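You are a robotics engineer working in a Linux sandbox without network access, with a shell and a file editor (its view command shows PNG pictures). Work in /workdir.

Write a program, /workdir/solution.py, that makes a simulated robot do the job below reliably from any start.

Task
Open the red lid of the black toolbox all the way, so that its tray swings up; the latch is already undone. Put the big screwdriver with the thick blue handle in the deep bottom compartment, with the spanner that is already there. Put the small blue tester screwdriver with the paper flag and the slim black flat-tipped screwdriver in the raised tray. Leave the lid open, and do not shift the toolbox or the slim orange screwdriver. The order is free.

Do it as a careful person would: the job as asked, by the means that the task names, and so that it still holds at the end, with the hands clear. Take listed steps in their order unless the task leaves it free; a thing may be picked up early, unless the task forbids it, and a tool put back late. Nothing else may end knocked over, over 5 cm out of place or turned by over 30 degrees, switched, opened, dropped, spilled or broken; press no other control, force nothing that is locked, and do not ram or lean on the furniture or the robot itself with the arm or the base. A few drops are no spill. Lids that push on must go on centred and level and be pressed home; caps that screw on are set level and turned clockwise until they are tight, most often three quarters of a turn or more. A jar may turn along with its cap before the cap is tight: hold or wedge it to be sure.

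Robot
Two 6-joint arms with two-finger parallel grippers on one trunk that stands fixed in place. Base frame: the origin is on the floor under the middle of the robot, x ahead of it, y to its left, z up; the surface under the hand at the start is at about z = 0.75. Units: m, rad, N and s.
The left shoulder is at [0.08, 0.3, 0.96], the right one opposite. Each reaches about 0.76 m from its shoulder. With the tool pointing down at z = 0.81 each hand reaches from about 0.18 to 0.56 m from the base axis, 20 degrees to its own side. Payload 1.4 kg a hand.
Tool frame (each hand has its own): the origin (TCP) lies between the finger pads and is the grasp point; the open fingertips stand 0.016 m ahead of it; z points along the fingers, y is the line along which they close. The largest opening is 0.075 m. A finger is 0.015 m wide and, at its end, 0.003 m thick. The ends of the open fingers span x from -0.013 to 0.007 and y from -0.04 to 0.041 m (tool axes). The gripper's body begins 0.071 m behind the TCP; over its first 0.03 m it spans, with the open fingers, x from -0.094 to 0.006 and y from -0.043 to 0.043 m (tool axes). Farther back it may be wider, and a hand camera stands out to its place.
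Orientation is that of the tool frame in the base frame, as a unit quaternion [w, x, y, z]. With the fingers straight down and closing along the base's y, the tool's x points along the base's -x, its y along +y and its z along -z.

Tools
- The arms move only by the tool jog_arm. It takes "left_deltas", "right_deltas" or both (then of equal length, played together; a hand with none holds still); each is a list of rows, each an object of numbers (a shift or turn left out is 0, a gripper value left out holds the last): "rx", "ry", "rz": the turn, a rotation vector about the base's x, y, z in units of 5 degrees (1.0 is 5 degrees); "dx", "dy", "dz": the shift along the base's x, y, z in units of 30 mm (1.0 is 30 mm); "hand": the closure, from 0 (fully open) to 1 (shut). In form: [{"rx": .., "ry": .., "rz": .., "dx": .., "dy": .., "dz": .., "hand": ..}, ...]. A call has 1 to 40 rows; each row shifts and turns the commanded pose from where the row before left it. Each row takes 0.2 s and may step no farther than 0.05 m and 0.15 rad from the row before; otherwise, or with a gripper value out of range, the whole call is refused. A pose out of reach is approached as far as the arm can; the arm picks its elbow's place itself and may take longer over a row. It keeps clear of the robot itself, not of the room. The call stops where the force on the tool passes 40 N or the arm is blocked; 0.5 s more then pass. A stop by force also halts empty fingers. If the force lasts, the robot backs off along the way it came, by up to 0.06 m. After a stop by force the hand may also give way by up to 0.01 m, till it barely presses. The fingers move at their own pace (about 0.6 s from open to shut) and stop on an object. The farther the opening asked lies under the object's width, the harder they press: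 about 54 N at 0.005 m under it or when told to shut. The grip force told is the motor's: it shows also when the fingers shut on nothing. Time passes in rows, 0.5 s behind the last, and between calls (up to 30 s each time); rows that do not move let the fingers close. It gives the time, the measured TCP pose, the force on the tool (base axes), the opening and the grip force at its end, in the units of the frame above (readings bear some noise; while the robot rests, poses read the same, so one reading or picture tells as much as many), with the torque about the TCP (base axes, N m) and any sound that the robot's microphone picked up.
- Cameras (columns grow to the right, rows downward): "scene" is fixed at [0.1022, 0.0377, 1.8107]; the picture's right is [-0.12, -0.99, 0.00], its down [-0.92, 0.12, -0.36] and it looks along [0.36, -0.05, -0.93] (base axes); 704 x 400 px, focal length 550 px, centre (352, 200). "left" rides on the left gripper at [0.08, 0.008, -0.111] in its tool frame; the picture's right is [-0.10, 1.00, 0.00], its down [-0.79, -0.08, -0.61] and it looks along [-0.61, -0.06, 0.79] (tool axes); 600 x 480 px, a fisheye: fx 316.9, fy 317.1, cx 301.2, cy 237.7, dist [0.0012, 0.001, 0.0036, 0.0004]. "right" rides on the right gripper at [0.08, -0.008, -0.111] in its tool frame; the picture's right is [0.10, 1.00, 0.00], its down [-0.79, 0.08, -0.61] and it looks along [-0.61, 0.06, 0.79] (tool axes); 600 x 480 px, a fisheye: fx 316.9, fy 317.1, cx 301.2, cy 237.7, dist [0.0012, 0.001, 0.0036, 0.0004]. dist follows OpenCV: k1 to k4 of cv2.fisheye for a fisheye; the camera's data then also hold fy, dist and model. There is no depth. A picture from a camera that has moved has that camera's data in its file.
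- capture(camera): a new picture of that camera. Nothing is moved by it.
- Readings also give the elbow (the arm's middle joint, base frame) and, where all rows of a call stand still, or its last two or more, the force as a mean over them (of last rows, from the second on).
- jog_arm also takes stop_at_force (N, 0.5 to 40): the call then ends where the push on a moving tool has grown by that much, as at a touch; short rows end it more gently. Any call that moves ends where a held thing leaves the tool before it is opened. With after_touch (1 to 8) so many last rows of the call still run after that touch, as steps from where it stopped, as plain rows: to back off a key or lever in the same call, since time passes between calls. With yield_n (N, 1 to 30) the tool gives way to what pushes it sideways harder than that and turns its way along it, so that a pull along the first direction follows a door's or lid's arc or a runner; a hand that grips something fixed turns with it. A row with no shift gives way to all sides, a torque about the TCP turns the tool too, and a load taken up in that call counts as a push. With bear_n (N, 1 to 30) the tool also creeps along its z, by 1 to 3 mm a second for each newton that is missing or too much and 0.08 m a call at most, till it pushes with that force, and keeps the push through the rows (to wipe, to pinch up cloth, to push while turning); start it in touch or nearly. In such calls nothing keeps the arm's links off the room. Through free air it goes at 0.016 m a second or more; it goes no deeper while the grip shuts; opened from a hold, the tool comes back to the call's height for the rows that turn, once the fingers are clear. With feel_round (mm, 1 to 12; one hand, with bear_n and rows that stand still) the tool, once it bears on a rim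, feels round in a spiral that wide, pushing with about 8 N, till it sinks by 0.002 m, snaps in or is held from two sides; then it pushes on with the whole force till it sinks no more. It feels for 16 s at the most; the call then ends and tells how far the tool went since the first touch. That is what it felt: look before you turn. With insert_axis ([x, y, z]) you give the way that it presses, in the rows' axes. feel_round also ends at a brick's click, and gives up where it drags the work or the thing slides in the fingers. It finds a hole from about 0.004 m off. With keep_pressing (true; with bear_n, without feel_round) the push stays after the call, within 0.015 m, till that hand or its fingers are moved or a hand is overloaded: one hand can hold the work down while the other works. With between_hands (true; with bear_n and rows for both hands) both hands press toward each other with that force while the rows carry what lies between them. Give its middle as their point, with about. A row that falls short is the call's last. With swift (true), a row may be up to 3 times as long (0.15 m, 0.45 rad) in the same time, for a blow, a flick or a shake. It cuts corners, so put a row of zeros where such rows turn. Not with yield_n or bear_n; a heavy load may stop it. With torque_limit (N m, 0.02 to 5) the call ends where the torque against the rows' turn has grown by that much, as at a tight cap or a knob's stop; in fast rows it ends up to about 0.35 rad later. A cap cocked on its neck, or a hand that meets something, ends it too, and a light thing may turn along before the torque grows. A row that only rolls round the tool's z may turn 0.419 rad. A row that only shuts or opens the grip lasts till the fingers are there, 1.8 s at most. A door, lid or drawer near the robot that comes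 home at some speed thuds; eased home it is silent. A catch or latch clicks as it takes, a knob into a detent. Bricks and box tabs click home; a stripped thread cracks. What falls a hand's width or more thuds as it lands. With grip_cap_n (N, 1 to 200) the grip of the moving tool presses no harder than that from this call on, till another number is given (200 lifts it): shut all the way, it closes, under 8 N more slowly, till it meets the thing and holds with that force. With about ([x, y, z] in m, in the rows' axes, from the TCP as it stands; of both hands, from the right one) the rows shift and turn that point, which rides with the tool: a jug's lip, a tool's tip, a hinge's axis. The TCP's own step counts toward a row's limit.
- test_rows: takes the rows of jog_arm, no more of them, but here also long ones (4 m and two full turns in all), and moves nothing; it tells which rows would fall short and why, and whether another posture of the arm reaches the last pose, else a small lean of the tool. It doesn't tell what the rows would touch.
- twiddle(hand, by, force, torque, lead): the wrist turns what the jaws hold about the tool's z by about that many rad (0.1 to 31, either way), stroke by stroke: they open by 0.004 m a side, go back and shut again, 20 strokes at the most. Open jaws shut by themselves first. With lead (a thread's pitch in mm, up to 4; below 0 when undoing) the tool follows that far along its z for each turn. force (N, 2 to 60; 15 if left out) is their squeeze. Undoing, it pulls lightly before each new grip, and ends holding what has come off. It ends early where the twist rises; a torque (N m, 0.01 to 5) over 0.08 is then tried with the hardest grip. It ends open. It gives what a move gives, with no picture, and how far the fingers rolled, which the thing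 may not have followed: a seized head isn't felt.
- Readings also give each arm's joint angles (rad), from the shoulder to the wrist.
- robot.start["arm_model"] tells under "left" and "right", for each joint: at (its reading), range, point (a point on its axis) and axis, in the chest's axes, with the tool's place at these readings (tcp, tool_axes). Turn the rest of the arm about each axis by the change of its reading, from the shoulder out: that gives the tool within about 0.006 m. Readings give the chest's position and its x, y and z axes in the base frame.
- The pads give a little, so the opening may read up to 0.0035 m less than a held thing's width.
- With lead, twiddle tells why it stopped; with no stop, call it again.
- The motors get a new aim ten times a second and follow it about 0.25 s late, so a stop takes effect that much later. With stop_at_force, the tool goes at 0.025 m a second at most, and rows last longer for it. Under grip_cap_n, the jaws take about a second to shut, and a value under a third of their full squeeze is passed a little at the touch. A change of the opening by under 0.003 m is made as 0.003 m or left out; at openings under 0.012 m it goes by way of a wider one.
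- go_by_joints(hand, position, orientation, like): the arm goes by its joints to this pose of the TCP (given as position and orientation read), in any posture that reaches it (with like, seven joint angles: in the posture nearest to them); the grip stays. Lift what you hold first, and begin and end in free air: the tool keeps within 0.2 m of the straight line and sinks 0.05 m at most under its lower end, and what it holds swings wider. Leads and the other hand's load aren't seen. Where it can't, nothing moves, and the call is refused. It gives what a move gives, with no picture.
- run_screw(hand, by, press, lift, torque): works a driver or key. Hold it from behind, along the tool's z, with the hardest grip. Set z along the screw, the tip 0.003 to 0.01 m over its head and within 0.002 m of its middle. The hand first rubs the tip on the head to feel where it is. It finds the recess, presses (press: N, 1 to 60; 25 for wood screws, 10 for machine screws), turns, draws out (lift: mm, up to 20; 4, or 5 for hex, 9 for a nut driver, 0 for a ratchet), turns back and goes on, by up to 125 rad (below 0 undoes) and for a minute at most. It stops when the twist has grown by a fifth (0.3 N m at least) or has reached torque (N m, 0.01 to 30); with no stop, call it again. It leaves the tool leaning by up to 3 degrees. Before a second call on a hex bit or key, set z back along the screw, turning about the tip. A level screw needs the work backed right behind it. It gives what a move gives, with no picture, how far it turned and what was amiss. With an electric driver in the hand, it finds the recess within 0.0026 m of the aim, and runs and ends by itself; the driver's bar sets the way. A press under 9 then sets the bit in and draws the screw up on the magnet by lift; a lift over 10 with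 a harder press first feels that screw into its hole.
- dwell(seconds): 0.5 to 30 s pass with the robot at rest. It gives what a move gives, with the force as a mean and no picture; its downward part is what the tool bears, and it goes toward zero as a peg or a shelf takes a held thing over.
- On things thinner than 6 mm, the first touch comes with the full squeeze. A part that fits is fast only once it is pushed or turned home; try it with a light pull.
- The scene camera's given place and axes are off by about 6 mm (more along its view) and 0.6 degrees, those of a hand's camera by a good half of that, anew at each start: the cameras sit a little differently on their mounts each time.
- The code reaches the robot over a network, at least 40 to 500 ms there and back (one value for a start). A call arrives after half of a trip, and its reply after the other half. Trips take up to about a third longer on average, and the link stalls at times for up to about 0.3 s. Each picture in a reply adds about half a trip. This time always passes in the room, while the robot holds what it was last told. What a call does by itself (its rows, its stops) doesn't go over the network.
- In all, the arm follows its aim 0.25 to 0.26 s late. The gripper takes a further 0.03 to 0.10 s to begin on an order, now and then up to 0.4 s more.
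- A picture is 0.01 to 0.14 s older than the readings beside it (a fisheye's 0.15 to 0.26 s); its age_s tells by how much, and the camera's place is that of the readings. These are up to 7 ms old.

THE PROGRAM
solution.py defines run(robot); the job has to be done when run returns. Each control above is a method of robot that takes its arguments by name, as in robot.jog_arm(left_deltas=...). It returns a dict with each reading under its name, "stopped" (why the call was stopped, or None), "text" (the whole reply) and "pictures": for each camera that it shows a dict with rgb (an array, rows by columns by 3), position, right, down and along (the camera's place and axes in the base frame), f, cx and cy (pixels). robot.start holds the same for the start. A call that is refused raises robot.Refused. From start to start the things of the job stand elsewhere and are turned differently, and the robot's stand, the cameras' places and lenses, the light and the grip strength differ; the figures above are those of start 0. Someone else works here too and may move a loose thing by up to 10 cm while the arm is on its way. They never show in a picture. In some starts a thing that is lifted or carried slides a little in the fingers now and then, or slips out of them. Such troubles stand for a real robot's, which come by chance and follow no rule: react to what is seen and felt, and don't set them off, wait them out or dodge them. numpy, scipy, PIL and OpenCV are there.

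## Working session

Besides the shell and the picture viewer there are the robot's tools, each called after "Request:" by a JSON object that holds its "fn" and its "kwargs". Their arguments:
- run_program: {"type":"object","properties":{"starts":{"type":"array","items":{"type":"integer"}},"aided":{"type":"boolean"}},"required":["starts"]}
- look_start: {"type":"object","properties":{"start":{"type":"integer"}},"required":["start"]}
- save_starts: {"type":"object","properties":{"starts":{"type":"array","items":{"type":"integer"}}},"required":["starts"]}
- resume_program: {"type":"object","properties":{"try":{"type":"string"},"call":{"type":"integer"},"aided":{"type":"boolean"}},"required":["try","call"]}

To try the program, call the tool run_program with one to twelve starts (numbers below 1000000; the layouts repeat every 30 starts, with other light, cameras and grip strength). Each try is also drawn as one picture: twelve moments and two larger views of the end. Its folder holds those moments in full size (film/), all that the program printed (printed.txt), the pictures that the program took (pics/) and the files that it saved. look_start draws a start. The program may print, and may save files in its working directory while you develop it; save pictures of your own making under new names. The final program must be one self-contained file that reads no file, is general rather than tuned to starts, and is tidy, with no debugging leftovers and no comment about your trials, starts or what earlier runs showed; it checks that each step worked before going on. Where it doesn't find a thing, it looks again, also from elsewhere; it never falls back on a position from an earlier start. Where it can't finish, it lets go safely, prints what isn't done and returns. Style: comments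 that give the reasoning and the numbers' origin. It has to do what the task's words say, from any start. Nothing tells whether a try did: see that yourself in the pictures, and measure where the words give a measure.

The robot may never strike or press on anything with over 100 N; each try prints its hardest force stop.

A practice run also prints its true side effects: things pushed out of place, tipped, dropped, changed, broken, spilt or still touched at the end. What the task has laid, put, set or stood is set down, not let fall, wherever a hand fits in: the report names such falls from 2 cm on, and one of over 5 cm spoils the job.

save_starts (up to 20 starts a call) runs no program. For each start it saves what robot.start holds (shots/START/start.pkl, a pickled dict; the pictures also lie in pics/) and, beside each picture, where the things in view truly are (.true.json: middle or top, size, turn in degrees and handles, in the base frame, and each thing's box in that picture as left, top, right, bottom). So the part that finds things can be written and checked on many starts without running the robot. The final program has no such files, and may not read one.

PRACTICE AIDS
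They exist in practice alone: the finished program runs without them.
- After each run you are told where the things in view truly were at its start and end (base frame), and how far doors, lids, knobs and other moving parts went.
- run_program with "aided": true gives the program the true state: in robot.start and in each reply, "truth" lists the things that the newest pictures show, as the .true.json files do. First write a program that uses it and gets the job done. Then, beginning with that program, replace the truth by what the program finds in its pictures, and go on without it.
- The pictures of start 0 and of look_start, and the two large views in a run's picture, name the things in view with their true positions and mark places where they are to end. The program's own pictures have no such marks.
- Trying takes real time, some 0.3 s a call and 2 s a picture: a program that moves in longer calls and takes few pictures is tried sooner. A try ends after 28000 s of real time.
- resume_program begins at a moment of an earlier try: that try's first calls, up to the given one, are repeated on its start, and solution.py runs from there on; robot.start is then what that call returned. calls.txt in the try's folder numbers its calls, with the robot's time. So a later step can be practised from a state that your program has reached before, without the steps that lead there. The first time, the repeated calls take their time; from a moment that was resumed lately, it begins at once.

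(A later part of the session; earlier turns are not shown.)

```bash
cd /workdir && cat src/d_plan.py
```

```text
# ---------------------------------------------------------------------------------------------------------- planning
# Costs are scaled so that 1 is a mild drawback; from TOO_COSTLY on, something would touch or be out of reach.

STAND_OFF = 0.04        # a grasp is approached straight along the fingers from this far
LET_GO = 0.008          # the fingers open by this much to let go
TRAVEL_GAP = 0.04       # kept from everything on the way; covers the errors of an arm that has not yet seen the box
TOO_COSTLY = 50
DETOUR = 3              # the cost of setting a screwdriver down on the table and taking it anew
GRASP_RANGE = np.array([[-35 * DEG, -30 * DEG, -0.015], [42 * DEG, 30 * DEG, 0.008]])


def crowding(gaps, wanted):
    """Cost of passing closer than wanted: 1 for 4 mm too close, and steep under 3 mm from touching."""
    return (over(wanted - gaps).max(-1) / 0.004) ** 2 + (over(np.minimum(wanted, 0.003) - gaps).max(-1) / 0.001) ** 2


def spread(tool):
    """The opening for a grasp: 10 mm to spare on either side."""
    return tool.thickness + 0.02


def grasp_pose(tool, flip, x, lying=None):
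    """The pose at which the shut fingers hold the handle, their lowest corner on what it lies on.

    x: the hand's pitch and lean, and its shift along the handle. lying: (middle, heading), if not the present ones.
    """
    middle, heading = lying or (tool.middle, tool.heading)
    pitch, lean, shift = np.moveaxis(x, -1, 0)
    R = attitude(heading + flip * np.pi, pitch, lean)
    inward = attitude(heading + flip * np.pi, 0.0, lean)[..., 2]
    tip = TIP_CORNERS[0] + np.clip(0.5 - pitch, 0, 1)[..., None] * (TIP_CORNERS[1] - TIP_CORNERS[0])
    radius = tool.thickness / 2
    depth = (radius - (radius + 0.002) * abs(np.sin(lean))) / np.cos(lean)
    depth -= 0.006 * np.sin(abs(pitch)) * over(1 - 2 * abs(pitch))      # the corner is this much lower than tip
    taken = middle + (tool.grip + shift)[..., None] * turn(2, heading)[..., 0]
    return taken + depth[..., None] * inward - apply(R, tip), R


def in_hand(tool, p, R):
    """The screwdriver's middle and axis in the tool frame, once the fingers have centred it."""
    back = np.swapaxes(R, -1, -2)
    taken, axis = apply(back, tool.handle() - p), unit(back @ tool.axis() * [1, 0, 1])
    return taken * [1, 0, 1] - tool.grip * axis, axis


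def grasp_style(tool, x):
    """Leaning lifts one fingertip off the table, which a slim handle bears badly."""
    return ((x / [0.6, 0.12 + 6 * tool.thickness, 0.01]) ** 2).sum(-1)


def grasp_cost(world, arm, tool, flip, x, lying=None):
    """Judges the grasp and its stand-off. 16 mm of room cover the errors of an arm that sees little of the box."""
    p, R = grasp_pose(tool, flip, x, lying)
    cost, bay = grasp_style(tool, x), TABLETOP if lying else tool.bay
    if bay == TABLETOP:                         # the camera is to see the handle past the box before the hand goes down
        ray = apply(R, arm.mount[0] - STAND_OFF * UP)[..., None, :] * np.linspace(0.15, 1, 7)[:, None]
        room = DistanceField.to_blocks(world.to_box(p[..., None, :] + ray), BULK).min(-1)
        cost = cost + (over(0.008 - room) / 0.003) ** 2
    for back in (0, STAND_OFF):
        q = arm.joints(p - back * R[..., 2], R)
        cost = cost + arm.strain(q) + crowding(world.gaps(arm, q, hand_balls(spread(tool)), tool, bay), 0.016)
    return cost


def laid(world, tool, bay, flip, x):
    """The screwdriver's middle and heading once it lies at x."""
    return (world.from_box(vec(x[..., 0], x[..., 1], bay.floor * MM + tool.thickness / 2)),
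            world.x[2] + (0.5 + flip) * np.pi + x[..., 3])


def lay_pose(world, tool, hold, bay, flip, x):
    """x: the screwdriver's middle (x, y) in the box frame, its gap to the floor, its skew and dip, the hand's lean."""
    middle, heading = laid(world, tool, bay, flip, x)
    own_y = vec(0, np.sign(-hold[1][..., 0]), 0)
    own = np.stack(np.broadcast_arrays(hold[1], own_y, np.cross(hold[1], own_y)), -2)
    R = turn(2, heading) @ turn(1, x[..., 4]) @ turn(0, x[..., 5]) @ own
    return middle + x[..., 2:3] * UP - apply(R, hold[0]), R


def lay_range(bay):
    """The bounds of x. Only where the hand fits in no deeper is the gap more than some 12 mm."""
    return np.array([*bay.middles, (3, 40), (-bay.skew, bay.skew), (-17, 17), (-70, 70)]).T * np.repeat([MM, DEG], 3)


def lay_cost(world, arm, tool, hold, bay, flip, x):
    """Judges a place to lay it. With the box in full view the arm is good to 5 mm, so 11 mm of room are enough."""
    p, R = lay_pose(world, tool, hold, bay, flip, x)
    load, hand = tool.balls(*hold), hand_balls(tool.thickness + LET_GO)
    balls = np.concatenate([np.broadcast_to(hand, load.shape[:-2] + hand.shape), load], -2)
    cost = ((x[:, [2, 4, 5]] / [0.007, 0.1, 0.6]) ** 2).sum(-1)
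    if bay == TABLETOP:                         # 15 pixels inside the bare table, where it will be seen again
        pixels = world.overview.project(p[:, None] + load[..., :3] @ np.swapaxes(R, -1, -2))
        cost += (over(15 - View.sample(world.overview.inland, pixels)).max(-1) / 2) ** 2
    else:
        middle, heading = laid(world, tool, bay, flip, x)
        axis = turn(2, heading)[..., 0]
        lying, handle = tool.balls(middle, axis), world.to_box(middle + tool.grip * axis)
        off_lane = abs(handle[:, :1] - np.array(bay.lanes) * MM).min(-1)
        cost += 20 * np.tanh((off_lane / 0.04) ** 2)    # bounded, since it is only a wish
        cost += (x[:, 3] / 0.3) ** 2 + ((x[:, 1] - np.mean(bay.middles[1]) * MM) / 0.04) ** 2
        for other in world.tools:
            if other.bay == bay and other is not tool:  # beside it, not on top of it
                cost += (over(0.004 + lying[..., 3] - other.distance(lying[..., :3])).max(-1) / 0.005) ** 2
    for back in (0, 0.025):
        q = arm.joints(p - back * R[..., 2], R)
        gaps = world.gaps(arm, q, balls, tool)  # the hand's body counts most, since it would shove the box
        cost += arm.strain(q) + crowding(gaps, 0.011) + crowding(gaps[:, FINGER_BALLS:len(hand)], 0.011)
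    return cost


@dataclass
class Carry:
    """A plan to take a screwdriver and lay it down. The flips turn the hand and the laid tool end for end."""
    cost: float
    arm: Arm
    grasp_flip: int
    grasp: np.ndarray
    bay: Bay
    lay_flip: int
    lay: np.ndarray


def plan_stowing(world, arm, tool, grasp_flip, lay_flip, reach_it=True):
    """The best grasp and place together, since the grasp decides how the hand will stand in the box."""
    def cost(x):
        hold = in_hand(tool, *grasp_pose(tool, grasp_flip, x[:, :3]))
        taking = grasp_cost(world, arm, tool, grasp_flip, x[:, :3]) if reach_it else grasp_style(tool, x[:, :3])
        return taking + lay_cost(world, arm, tool, hold, tool.goal, lay_flip, x[:, 3:])

    total, x = search(cost, *np.hstack([GRASP_RANGE, lay_range(tool.goal)]), samples=600)
    return Carry(total, arm, grasp_flip, x[:3], tool.goal, lay_flip, x[3:])


def plan_relay(world, tool):
    """A move to a place on the table from which the best grasp for the box can be had, by either hand."""
    last = min((plan_stowing(world, arm, tool, a, b, False) for arm in world.arms for a in (0, 1) for b in (0, 1)),
               key=lambda plan: plan.cost)
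    plans = []
    for arm, flip in product(world.arms, (0, 1)):
        taking, grasp = search(lambda x: grasp_cost(world, arm, tool, flip, x), *GRASP_RANGE)
        if taking < TOO_COSTLY:
            hold = in_hand(tool, *grasp_pose(tool, flip, grasp))
            passing, lay = search(lambda x: lay_cost(world, arm, tool, hold, TABLETOP, 0, x) + grasp_cost(
                world, last.arm, tool, last.grasp_flip, last.grasp, laid(world, tool, TABLETOP, 0, x)),
                *lay_range(TABLETOP), samples=1500)
            plans.append(Carry(taking + passing + last.cost + DETOUR, arm, flip, grasp, TABLETOP, 0, lay))
    return plans


def plan_carry(world, tool, may_relay):
    """The best of all direct ways. A detour costs about 12 with its extra grasp, so only then is one looked for."""
    plans = [plan_stowing(world, arm, tool, a, b) for arm in world.arms for a in (0, 1) for b in (0, 1)]
    if may_relay and min(plan.cost for plan in plans) > 12:
        plans += plan_relay(world, tool)
    best = min(plans, key=lambda plan: plan.cost)
    if best.cost > TOO_COSTLY:
        raise Setback(f'no way was found to carry {tool.name}')
    return best


def plan_laying(world, arm):
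    """Where the hand can leave what it holds: in its place if that can be had, or else on the table."""
    for bay in (arm.tool.goal, TABLETOP):
        for flip in (0, 1):
            total, x = search(lambda x: lay_cost(world, arm, arm.tool, arm.hold, bay, flip, x), *lay_range(bay))
            if total < TOO_COSTLY * 0.7:
                return Carry(total, arm, None, None, bay, flip, x)
    raise Setback(f'no place was found to lay {arm.tool.name}')


def view_posture(world, arm, target, distance, elevation):
    """A posture from which the hand's camera has target in the free half of its picture, about as asked."""
    def postures(x):
        sight = turn(2, x[:, 0]) @ turn(1, x[:, 1] - np.pi / 2) @ DOWN @ turn(2, x[:, 3])
        R = sight @ turn(1, 15 * DEG)                   # the fingers hide what lies over 30 degrees off their axis
        return arm.joints(target - x[:, 2:3] * sight[..., 2] - R @ arm.mount[0], R)

    def cost(x):                                        # x: the camera's bearing, elevation, distance and roll
        q = postures(x)
        wishes = ((x - [0, elevation, distance, 0]) / [0.4, 0.15, 0.04, 1]) ** 2
        return wishes.sum(-1) + arm.strain(q) + crowding(world.gaps(arm, q, arm.balls()), TRAVEL_GAP + 0.015)

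    total, x = search(cost, [-2, 20 * DEG, 0.2, -1.5], [2, 100 * DEG, 0.6, 1.5])
    return total, postures(x[None])[0]


# The lid's catch is 8 mm deep, and under it there are 9 mm of room above the hanging latch. The hand is held level
# with its jaws open one above the other, and the lower fingertip goes into that room. It does not slide on the lid
# until that is half open, so it has to follow the catch's own arc, or it would drag the box along. After that it
# pushes on the lid's inside; at about 85 degrees the lid tips over and settles wide open.
HOOK_WAIT, HOOK_NEAR, HOOK_LAST, HOOK_IN = np.array([[-125, 0, 100], [-90, 0, 91], [-81, 0, 91], [-71, 0, 91]]) * MM
HOOK_ARC = HINGE + (LID_RADIUS + MM) * turn(1, np.array([2, 6, 12, 20, 30, 40, 50]) * DEG) @ [-1, 0, 0]
HOOK_PUSH = np.array([[10, 0, 207], [60, 0, 207], [125, 0, 197]]) * MM


def hook_pose(world, x, points):
    """The poses that put the lower fingertip's leading corner at these points.

    x: the hand's heading at the catch and over the tray, its pitch and its roll.
    """
    first, last, pitch, roll = np.moveaxis(x, -1, 0)[..., None]
    R = attitude(first + (last - first) * np.clip(points[:, 0] / 0.1, 0, 1), pitch) @ turn(2, roll)
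    corner = np.where(R[..., 0, :1] > 0, *TIP_CORNERS) - vec(0, np.sign(R[..., 2, 1]) * FULL_OPENING / 2, 0)
    return world.from_box(points - apply(R, corner)), turn(2, world.x[2]) @ R


def plan_hook(world, arms):
    """That one of these arms, and its hand's angles, with which the lid is opened best."""
    def cost(arm, x):
        p, R = hook_pose(world, x, np.array([HOOK_WAIT, HOOK_NEAR, HOOK_ARC[-1], HOOK_PUSH[-1]]))
        # The lid is 35 mm deep, so the hand's body has to stay farther than that behind the pushing fingertip.
        body = world.to_box(p[:, -1:] + apply(R[:, -1:], BODY_BALLS[:, :3]))[..., 0] + BODY_BALLS[:, 3]
        style = ((x[:, :3] - [0, 0, 87 * DEG]) / [0.25, 0.4, 0.1]) ** 2
        return style.sum(-1) + arm.strain(arm.joints(p, R)).sum(-1) + crowding(HOOK_PUSH[-1, 0] - body, 0.05)

    low, high = [-0.55, -0.55, 80 * DEG], [0.55, 0.55, 90 * DEG]
    plans = [(*search(lambda x: cost(arm, x), [*low, roll], [*high, roll], 100, 1), arm)
             for arm in arms for roll in (-np.pi / 2, np.pi / 2)]
    total, x, arm = min(plans, key=lambda plan: plan[0])
    if total > TOO_COSTLY:
        raise Setback('the lid is out of reach')
    return arm, x


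def plan_route(world, arm, goal):
    """Postures, a row apart, from the present one to goal, and the room that is left at each."""
    ends, balls = np.array([arm.posture(), goal]), arm.balls()
    end_gaps, end_points = world.gaps(arm, ends, balls), arm.cover(ends, balls)[0]
    knots = np.r_[0, 0, 0, np.linspace(0, 1, 4), 1, 1, 1]

    def bends(count):
        """Shares of the way, closer near the ends where it is tight, and the weights of four bends at each."""
        shares = (1 - np.cos(np.linspace(0, np.pi, count))) / 2
        weights = BSpline.design_matrix(shares, knots, 3).toarray()[:, 1:-1]
        return lambda x: ends[0] + shares[:, None] * (ends[1] - ends[0]) + weights @ x.reshape(*x.shape[:-1], 4, 6)

    def faults(q):
        # The room that is asked for round each ball grows, as it moves away, from what it has at either end.
        away = norm(arm.cover(q, balls)[0][..., None, :, :] - end_points)
        wanted = np.minimum((end_gaps - 0.002 + 0.3 * away).min(-2), TRAVEL_GAP)
        gaps = world.gaps(arm, q, balls)
        return gaps, wanted, over(arm.strain(q) - arm.strain(ends).max())

    def cost(x):
        gaps, wanted, strain = faults(coarse(x))
        short = (over(wanted - gaps).max(-1) / 0.007) ** 2
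        tight = (over(np.minimum(wanted, 0.013) - gaps).max(-1) / 0.0006) ** 2      # a moving arm strays by 9 mm
        return (short + tight + strain).mean(-1) + (x ** 2).sum(-1)

    coarse, fine, best = bends(24), bends(200), None
    for raised, folded in ((0, 0), (0.3, 0), (0.6, 0.3), (0.3, 0.7)):      # first guesses: shoulder back, elbow in
        x = np.tile([0, -raised - folded / 2, folded, raised / 2 - folded / 2, 0, 0], 4)
        total, x = lowest(cost, np.full(24, -1.5), np.full(24, 1.5), [x], 60)
        gaps, wanted, _ = faults(fine(x))
        if (gaps > np.minimum(wanted, 0.013) - 0.004).all() and (best is None or total < best[0]):
            best = total, fine(x), gaps.min(-1)
        if best and best[0] < 3:
            break
    if best is None:
        raise Setback(f'no free way was found for the {arm.name} arm')
    _, q, room = best
    p, R, _ = forward(arm.side, q)
    steps = np.maximum(norm(np.diff(p, axis=0)), 0.3 * norm(rotvec(R[1:] @ np.swapaxes(R[:-1], 1, 2))))
    rows = np.r_[0, np.cumsum(steps / np.clip(0.7 * room[1:], 0.007, 0.03))]            # slow where it is tight
    chosen = np.searchsorted(rows, np.linspace(0, rows[-1], int(rows[-1]) + 2)[1:]).clip(0, len(q) - 1)
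    return q[chosen], room[chosen]
```

```bash
cd /workdir && ls runs/045_start464524 runs/045_start464524/film; cat runs/045_start464524/printed.txt; cat runs/045_start509048/printed.txt; cat runs/045_start464524/calls.txt | awk '{print}' | cut -c1-140 | tail -90
```

```text
runs/045_start464524:
calls.txt
film
film.png
pics
printed.txt
solution.py

runs/045_start464524/film:
00_0s.png
01_15s.png
02_36s.png
03_54s.png
04_74s.png
05_92s.png
06_118s.png
07_133s.png
08_167s.png
09_199s.png
10_223s.png
11_245s.png
Setback: no way was found to carry the slim black screwdriver.
Done: the lid is open and the screwdrivers are in their places.
Setback: no way was found to carry the slim black screwdriver.
Done: the lid is open and the screwdrivers are in their places.
34 58.1 s jog_arm
35 66.5 s jog_arm
36 66.5 s capture
37 73.8 s jog_arm
38 81.0 s jog_arm
39 81.0 s capture
40 82.7 s jog_arm
41 83.9 s jog_arm
42 84.8 s jog_arm
43 85.8 s jog_arm
44 86.8 s jog_arm
45 87.8 s jog_arm
46 88.7 s jog_arm
47 89.7 s jog_arm
48 90.7 s jog_arm
49 91.8 s jog_arm
50 93.3 s jog_arm
51 94.3 s jog_arm
52 96.1 s jog_arm
53 96.2 s capture
54 101.9 s jog_arm
55 102.0 s capture
56 105.0 s jog_arm
57 105.0 s capture
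58 106.6 s jog_arm
59 107.6 s jog_arm
60 109.1 s jog_arm
61 118.2 s jog_arm
62 118.3 s capture
63 125.2 s capture
64 133.3 s jog_arm
65 133.4 s capture
66 139.4 s jog_arm
67 139.5 s capture
68 145.9 s jog_arm
69 151.4 s jog_arm
70 151.4 s capture
71 158.1 s jog_arm
72 158.2 s capture
73 159.3 s jog_arm
74 163.9 s jog_arm
75 163.9 s capture
76 165.7 s jog_arm
77 166.9 s jog_arm
78 167.8 s jog_arm
79 168.8 s jog_arm
80 169.8 s jog_arm
81 170.8 s jog_arm
82 171.7 s jog_arm
83 172.7 s jog_arm
84 173.7 s jog_arm
85 174.6 s jog_arm
86 176.1 s jog_arm
87 177.0 s jog_arm
88 178.6 s jog_arm
89 178.7 s capture
90 185.2 s jog_arm
91 185.3 s capture
92 186.8 s jog_arm
93 186.8 s capture
94 188.4 s jog_arm
95 189.2 s jog_arm
96 190.8 s jog_arm
97 199.5 s jog_arm
98 199.5 s capture
99 204.5 s jog_arm
100 209.6 s jog_arm
101 209.7 s capture
102 211.3 s jog_arm
103 212.3 s jog_arm
104 213.3 s jog_arm
105 214.2 s jog_arm
106 215.2 s jog_arm
107 216.2 s jog_arm
108 217.1 s jog_arm
109 218.1 s jog_arm
110 219.1 s jog_arm
111 220.5 s jog_arm
112 221.5 s jog_arm
113 223.1 s jog_arm
114 223.1 s capture
115 230.0 s jog_arm
116 230.1 s capture
117 231.9 s jog_arm
118 232.0 s capture
119 233.6 s jog_arm
120 234.9 s jog_arm
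121 236.5 s jog_arm
122 244.5 s jog_arm
123 244.6 s capture
```

View /workdir/runs/045_start464524/film.png

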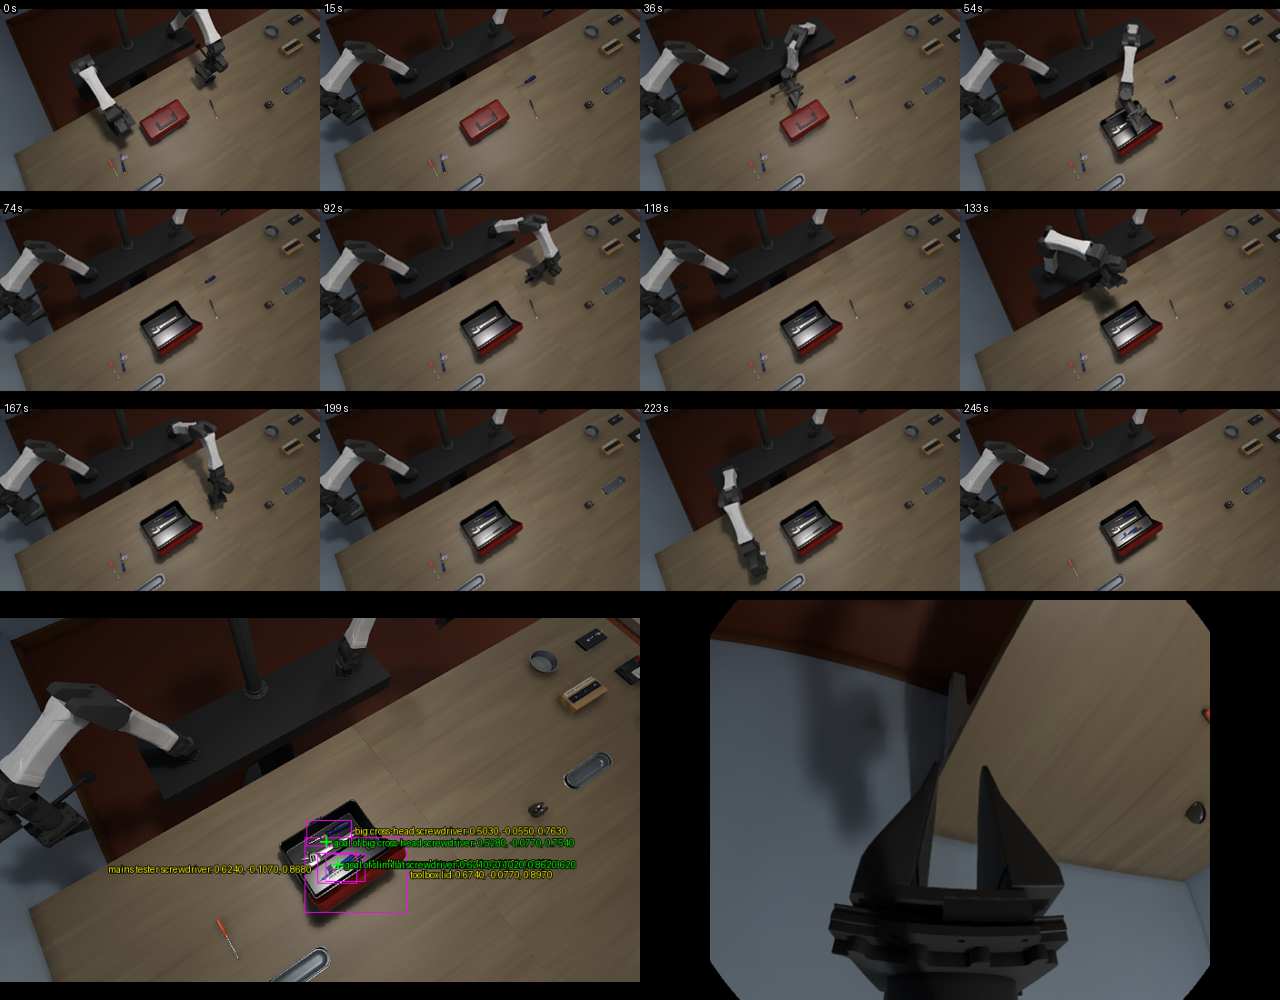

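```bash
cd /workdir && cat tools/build.sh; cat tools/lg.sh; ls tools; ls runs/045_start464524/pics
```

```text
#!/bin/bash
# build.sh [dev]: joins the parts into solution.py
cd /workdir
python3 - "$@" <<'P'
import sys,glob
parts=[open(f).read().strip('\n') for f in sorted(glob.glob('src/[a-e]_*.py'))]
s='\n\n\n'.join(parts)+'\n'
open('/tmp/core.py','w').write(s)
for extra in sys.argv[1:]: s+='\n\n'+open(f'tools/{extra}.py').read()
open('solution.py','w').write(s)
P
#!/bin/bash
# lg.sh RUN FROM TO [pattern]
awk -F'[][ ]+' -v a=$2 -v b=$3 '{n=$2+0} n>=a && n<=b' /workdir/runs/$1/log.txt | grep -E "${4:-.}" | sed -E 's/^\[ *([0-9]+) +[0-9]+s\]/\1/; s/ [0-9.]+s$//; s/array//; s/ lid -?0.0//; s/ lid 120.0//' | tr -s ' ' | cut -c1-${W:-150}
L.pkl
ba.py
base.py
blind.py
build.sh
cal.py
cam.py
dev.py
drop.py
e1.py
e2.py
e3.py
e4.py
e5.py
e6.py
e7.py
e8.py
fault.py
fingers.py
first.py
fit.py
fit2.py
hookstat.py
kin.py
lg.sh
mk.sh
mont.py
moved.py
ov.py
over.py
plans.py
plot.py
shape.py
shape2.py
shape3.py
shift.py
truth_table.py
000_left.json
000_left.png
000_right.json
000_right.png
000_scene.json
000_scene.png
003_left.json
003_left.png
008_right.json
008_right.png
011_scene.json
011_scene.png
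014_left.json
014_left.png
019_left.json
019_left.png
021_left.json
021_left.png
024_left.json
024_left.png
045_scene.json
045_scene.png
050_left.json
050_left.png
066_left.json
066_left.png
069_left.json
069_left.png
071_left.json
071_left.png
078_scene.json
078_scene.png
079_scene.json
079_scene.png
082_right.json
082_right.png
084_right.json
084_right.png
088_left.json
088_left.png
091_left.json
091_left.png
094_left.json
094_left.png
110_left.json
110_left.png
112_left.json
112_left.png
115_left.json
115_left.png
121_scene.json
121_scene.png
124_right.json
124_right.png
139_right.json
139_right.png
141_right.json
141_right.png
143_right.json
143_right.png
149_scene.json
149_scene.png
```

```bash
cd /workdir && tools/build.sh dev && md5sum solution.py && cat tools/dev.py | head -80
```

```text
6c94a62c2a1200c0df6be067e9efb9c1  solution.py
# ---- development wrapper
import pickle, time, traceback
np.set_printoptions(precision=1, suppress=True, linewidth=200)
LOG = []
BAYNAME = {None: None, BOTTOM: 'bottom', TRAY: 'tray', TABLETOP: 'table'}
NAMES = ['big cross-head screwdriver', 'slim flat screwdriver', 'mains tester screwdriver', 'slim cross-head screwdriver']
class Spy:
    def __init__(s, robot):
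        s.r, s.start, s.truth, s.n, s.t = robot, robot.start, {}, 0, 0
        s.pics = 0; s.Refused = robot.Refused; s.note(robot.start)
    def note(s, reply):
        s.fresh = {t['name']: t for t in reply.get('truth', [])}
        s.truth.update(s.fresh)
        s.t = reply.get('time_s', s.t)
        return reply
    def __getattr__(s, name):
        def call(**kw):
            s.n += 1
            reply = s.note(getattr(s.r, name)(**kw))
            s.pics += name == 'capture'
            if 'sound' in reply.get('text', '').lower() or 'heard' in reply.get('text', '').lower():
                say('    SOUND', s.n, [l for l in reply['text'].split('\n') if 'sound' in l.lower() or 'heard' in l.lower()])
            return reply
        return call
TEXT = open('log.txt', 'w')
def say(*a, loud=False):
    print(f'[{SPY.n:3d} {SPY.t:5.0f}s]', *a, file=TEXT, flush=True)
    if loud: print(*a)
def wrap(owner, name, after, before=None):
    f = owner[name] if isinstance(owner, dict) else getattr(owner, name)
    def g(*a, **k):
        t0 = time.process_time()
        if before: before(*a, **k)
        r = f(*a, **k)
        after(r, time.process_time() - t0, *a, **k)
        return r
    owner.__setitem__(name, g) if isinstance(owner, dict) else setattr(owner, name, g)
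def box_truth():
    T = SPY.truth
    if 'toolbox' not in T: return None
    yaw = (T['toolbox']['yaw'] + 90) * DEG
    return np.r_[np.array(T['toolbox']['centre'][:2]) + 0.003 * np.array([np.cos(yaw), np.sin(yaw)]), yaw]
def on_capture(view, dt, world, arm=None):
    WORLD[0] = world
    LOG.append(dict(n=SPY.n, pic=SPY.n + SPY.pics, lens=view.lens, arm=arm and arm.name, reading=view.reading, x=world.x.copy(), cov=world.covariance.copy(), is_open=world.is_open,
                    mount=arm and arm.mount, opening=arm and arm.opening(), truth=dict(SPY.truth), fresh=list(SPY.fresh), reply={k: v for k, v in world.reply.items() if k not in ('pictures', 'arm_model')},
                    tool=arm and arm.tool and world.tools.index(arm.tool), hold=arm and arm.hold,
                    tools=[(t.middle, t.heading, BAYNAME[t.bay]) for t in world.tools]))
def on_fit(r, dt, world, view, guess, is_open):
    x = r[0]; b = box_truth()
    msg = f'fit {view.arm.name if view.arm else "scene"} open={is_open} good {r[2]} share {r[3]:.2f}'
    if b is not None: msg += f' box err {(x[:3] - b) / [MM, MM, DEG]} lid {SPY.truth.get("toolbox lid", {}).get("now")}'
    else: msg += f' box {x[:3] / [MM, MM, DEG]}'
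    if view.arm:
        rel = lambda x: (forward(view.arm.side, view.reading + view.arm.error(x))[0] - np.r_[x[:2], TABLE]) @ turn(2, x[2])
        msg += f' tcp {rel(x) / MM} moved {(rel(x) - rel(guess)) / MM} err {view.arm.error(x) / MM}'
    LOG[-1].setdefault('fits', []).append((x, r[2], r[3], is_open))
    say(msg, f'{dt:.1f}s')
def on_spot(r, dt, view, tool, bay, *a, **k):
    T = SPY.truth.get(NAMES[[t.name for t in screwdrivers()].index(tool.name)])
    e = '' if T is None or r[1] is None else f'err {(r[1] - T["centre"]) / MM} {(r[2] / DEG - T["yaw"] + 180) % 360 - 180:.1f}'
    say(f'  spot {view.arm.name if view.arm else "scene"} {tool.name[4:14]} {BAYNAME[bay]} {r[0]:.2f}', None if r[1] is None else (r[1] / MM, round(r[2] / DEG)), e, f'{dt:.1f}s')
MOVES = []
def before_send(arm, rows, **k): MOVES.append(dict(n=SPY.n + 1, arm=arm.name, rows=rows, aim=arm.aim, before=arm.reading(), held=arm.tool is not None))
def on_send(r, dt, arm, rows, **k): MOVES[-1].update(after=arm.reading(), joints=arm.read('joint angles'), force=arm.read('force'), t=SPY.t, width=arm.opening())
def on_follow(r, dt, arm, postures, free=True):
    MOVES[-1].update(target=np.asarray(postures[-1]) - arm.error(), free=free)
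    p, R = arm.pose(); P, Q, _ = forward(arm.side, np.asarray(postures[-1]))
    if VERBOSE: say(f'    {arm.name} rows {len(postures)} to {arm.world.to_box(P) / MM} off {(p - P) / MM} {rotvec(R @ Q.T) / DEG} F {arm.read("force")} w {arm.opening() / MM:.1f}')
def on_carry(r, dt, world, tool, *a):
    say(f'PLAN {tool.name}: {r.arm.name} cost {r.cost:.1f} flips {r.grasp_flip}{r.lay_flip} grasp {r.grasp / [DEG, DEG, MM]} {BAYNAME[r.bay]} {r.lay / [MM, MM, MM, DEG, DEG, DEG]} {dt:.1f}s')
def before_sight(w, view, tool): B4[:] = w.to_box(view.arm.pose()[0]), w.to_box(tool.middle)
def on_sight(r, dt, w, view, tool):
    T = SPY.truth.get(NAMES[w.tools.index(tool)]); b = box_truth(); e = ''
    if T and b is not None: e = ((w.to_box(tool.middle) - (T['centre'] - np.r_[b[:2], TABLE]) @ turn(2, b[2])) @ turn(2, tool.heading)) / MM
    say(f'  sight {r} tcp moved', (w.to_box(view.arm.pose()[0]) - B4[0]) / MM, 'tool moved', (w.to_box(tool.middle) - B4[1]) / MM, 'err', e)
B4 = []
wrap(World, 'sight', on_sight, before_sight)
wrap(globals(), 'touch_down', lambda r, dt, arm, p, R, down: say('  touch', (arm.pose()[0] - p) / MM))
def held(arm):
```

Request:
{"fn": "run_program", "kwargs": {"starts": [464524,509048]}}

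```text
start 464524: the program ran to its end; ended at 241 s after 125 calls; force stops 0; side effects: none; picture: runs/046_start464524/film.png
truly, at the start (base frame, m): toolbox lid middle [0.539, -0.077, 0.871], turned to -0.0 degrees (shut 0.0, open 120.0); big cross-head screwdriver middle [0.452, 0.332, 0.76], turned -90.0 degrees; mains tester screwdriver middle [0.596, -0.416, 0.756], turned 165.0 degrees; toolbox tray inside top [0.546, -0.102, 0.834], turned -90.0 degrees; slim flat screwdriver middle [0.636, 0.252, 0.755], turned -18.0 degrees; toolbox latch middle [0.462, -0.077, 0.81], turned to 160.0 degrees (shut 0.0, open 160.0); tester flag label middle [0.583, -0.392, 0.754], turned to 4.0 degrees (shut 0.0, open 170.0); toolbox handle middle [0.568, -0.077, 0.88], turned to -0.0 degrees (shut 0.0, open 90.0); toolbox middle [0.536, -0.077, 0.797], turned -90.0 degrees; slim cross-head screwdriver middle [0.608, -0.477, 0.755], turned 0.0 degrees; right cable port cover middle [0.8, -0.349, 0.738], turned -90.0 degrees
truly, at the end (base frame, m): toolbox lid middle [0.674, -0.077, 0.897], turned to 120.0 degrees (shut 0.0, open 120.0); big cross-head screwdriver middle [0.515, -0.055, 0.763], turned -92.0 degrees; toolbox bottom top [0.528, -0.077, 0.754], turned -90.0 degrees; mains tester screwdriver middle [0.623, -0.106, 0.868], turned -90.0 degrees; toolbox tray inside top [0.621, -0.102, 0.862], turned -90.0 degrees; slim flat screwdriver middle [0.637, -0.088, 0.867], turned -92.0 degrees
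truly, parts that move: toolbox lid turns from 0 (shut) to 120 (open) degrees: -0 at the start, -0 to 120 on the way, 120 at the end; toolbox latch turns from 0 (shut) to 160 (open) degrees: 160 at the start, 160 to 160 on the way, 160 at the end; tester flag label turns from 0 (shut) to 170 (open) degrees: 4 at the start, -167.3 to 4.1 on the way, -167.3 at the end; toolbox handle turns from 0 (shut) to 90 (open) degrees: -0 at the start, -0 to -0 on the way, 0 at the end; toolbox tray turns from 0 (shut) to 120 (open) degrees: 120 at the start, 120 to 120 on the way, 120 at the end; left tray link turns from 0 (shut) to 120 (open) degrees: 120 at the start, 120 to 120 on the way, 120 at the end; right tray link turns from 0 (shut) to 120 (open) degrees: 120 at the start, 120 to 120 on the way, 120 at the end
65 Setback: no way was found to carry the slim black screwdriver.
125 Done: the lid is open and the screwdrivers are in their places.
125 END cpu 39

start 509048: the program ran to its end; ended at 282 s after 148 calls; force stops 0; side effects: none; picture: runs/046_start509048/film.png
truly, at the start (base frame, m): toolbox lid middle [0.539, -0.037, 0.871], turned to -0.0 degrees (shut 0.0, open 120.0); big cross-head screwdriver middle [0.471, 0.254, 0.76], turned 156.0 degrees; mains tester screwdriver middle [0.628, -0.273, 0.756], turned 55.0 degrees; toolbox tray inside top [0.546, -0.062, 0.834], turned -90.0 degrees; slim flat screwdriver middle [0.551, 0.154, 0.755], turned -31.0 degrees; slim cross-head screwdriver middle [0.608, -0.437, 0.755], turned 0.0 degrees; toolbox latch middle [0.462, -0.037, 0.81], turned to 160.0 degrees (shut 0.0, open 160.0); tester flag label middle [0.655, -0.269, 0.754], turned to 4.0 degrees (shut 0.0, open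 170.0); toolbox handle middle [0.568, -0.037, 0.88], turned to -0.0 degrees (shut 0.0, open 90.0); toolbox middle [0.536, -0.037, 0.797], turned -90.0 degrees; right cable port cover middle [0.8, -0.349, 0.738], turned -90.0 degrees
truly, at the end (base frame, m): toolbox lid middle [0.674, -0.037, 0.897], turned to 120.0 degrees (shut 0.0, open 120.0); big cross-head screwdriver middle [0.502, -0.039, 0.763], turned 88.0 degrees; toolbox bottom top [0.528, -0.037, 0.754], turned -90.0 degrees; mains tester screwdriver middle [0.62, -0.064, 0.868], turned 93.0 degrees; toolbox tray inside top [0.621, -0.062, 0.862], turned -90.0 degrees; slim flat screwdriver middle [0.641, -0.042, 0.867], turned -91.0 degrees
truly, parts that move: toolbox lid turns from 0 (shut) to 120 (open) degrees: -0 at the start, -0 to 120 on the way, 120 at the end; toolbox latch turns from 0 (shut) to 160 (open) degrees: 160 at the start, 160 to 160 on the way, 160 at the end; tester flag label turns from 0 (shut) to 170 (open) degrees: 4 at the start, -17.5 to 4.1 on the way, -17.5 at the end; toolbox handle turns from 0 (shut) to 90 (open) degrees: -0 at the start, -0 to -0 on the way, 0 at the end; left tray link turns from 0 (shut) to 120 (open) degrees: 120 at the start, 120 to 120 on the way, 120 at the end; toolbox tray turns from 0 (shut) to 120 (open) degrees: 120 at the start, 120 to 120 on the way, 120 at the end; right tray link turns from 0 (shut) to 120 (open) degrees: 120 at the start, 120 to 120 on the way, 120 at the end
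148 Done: the lid is open and the screwdrivers are in their places.
148 END cpu 51
```

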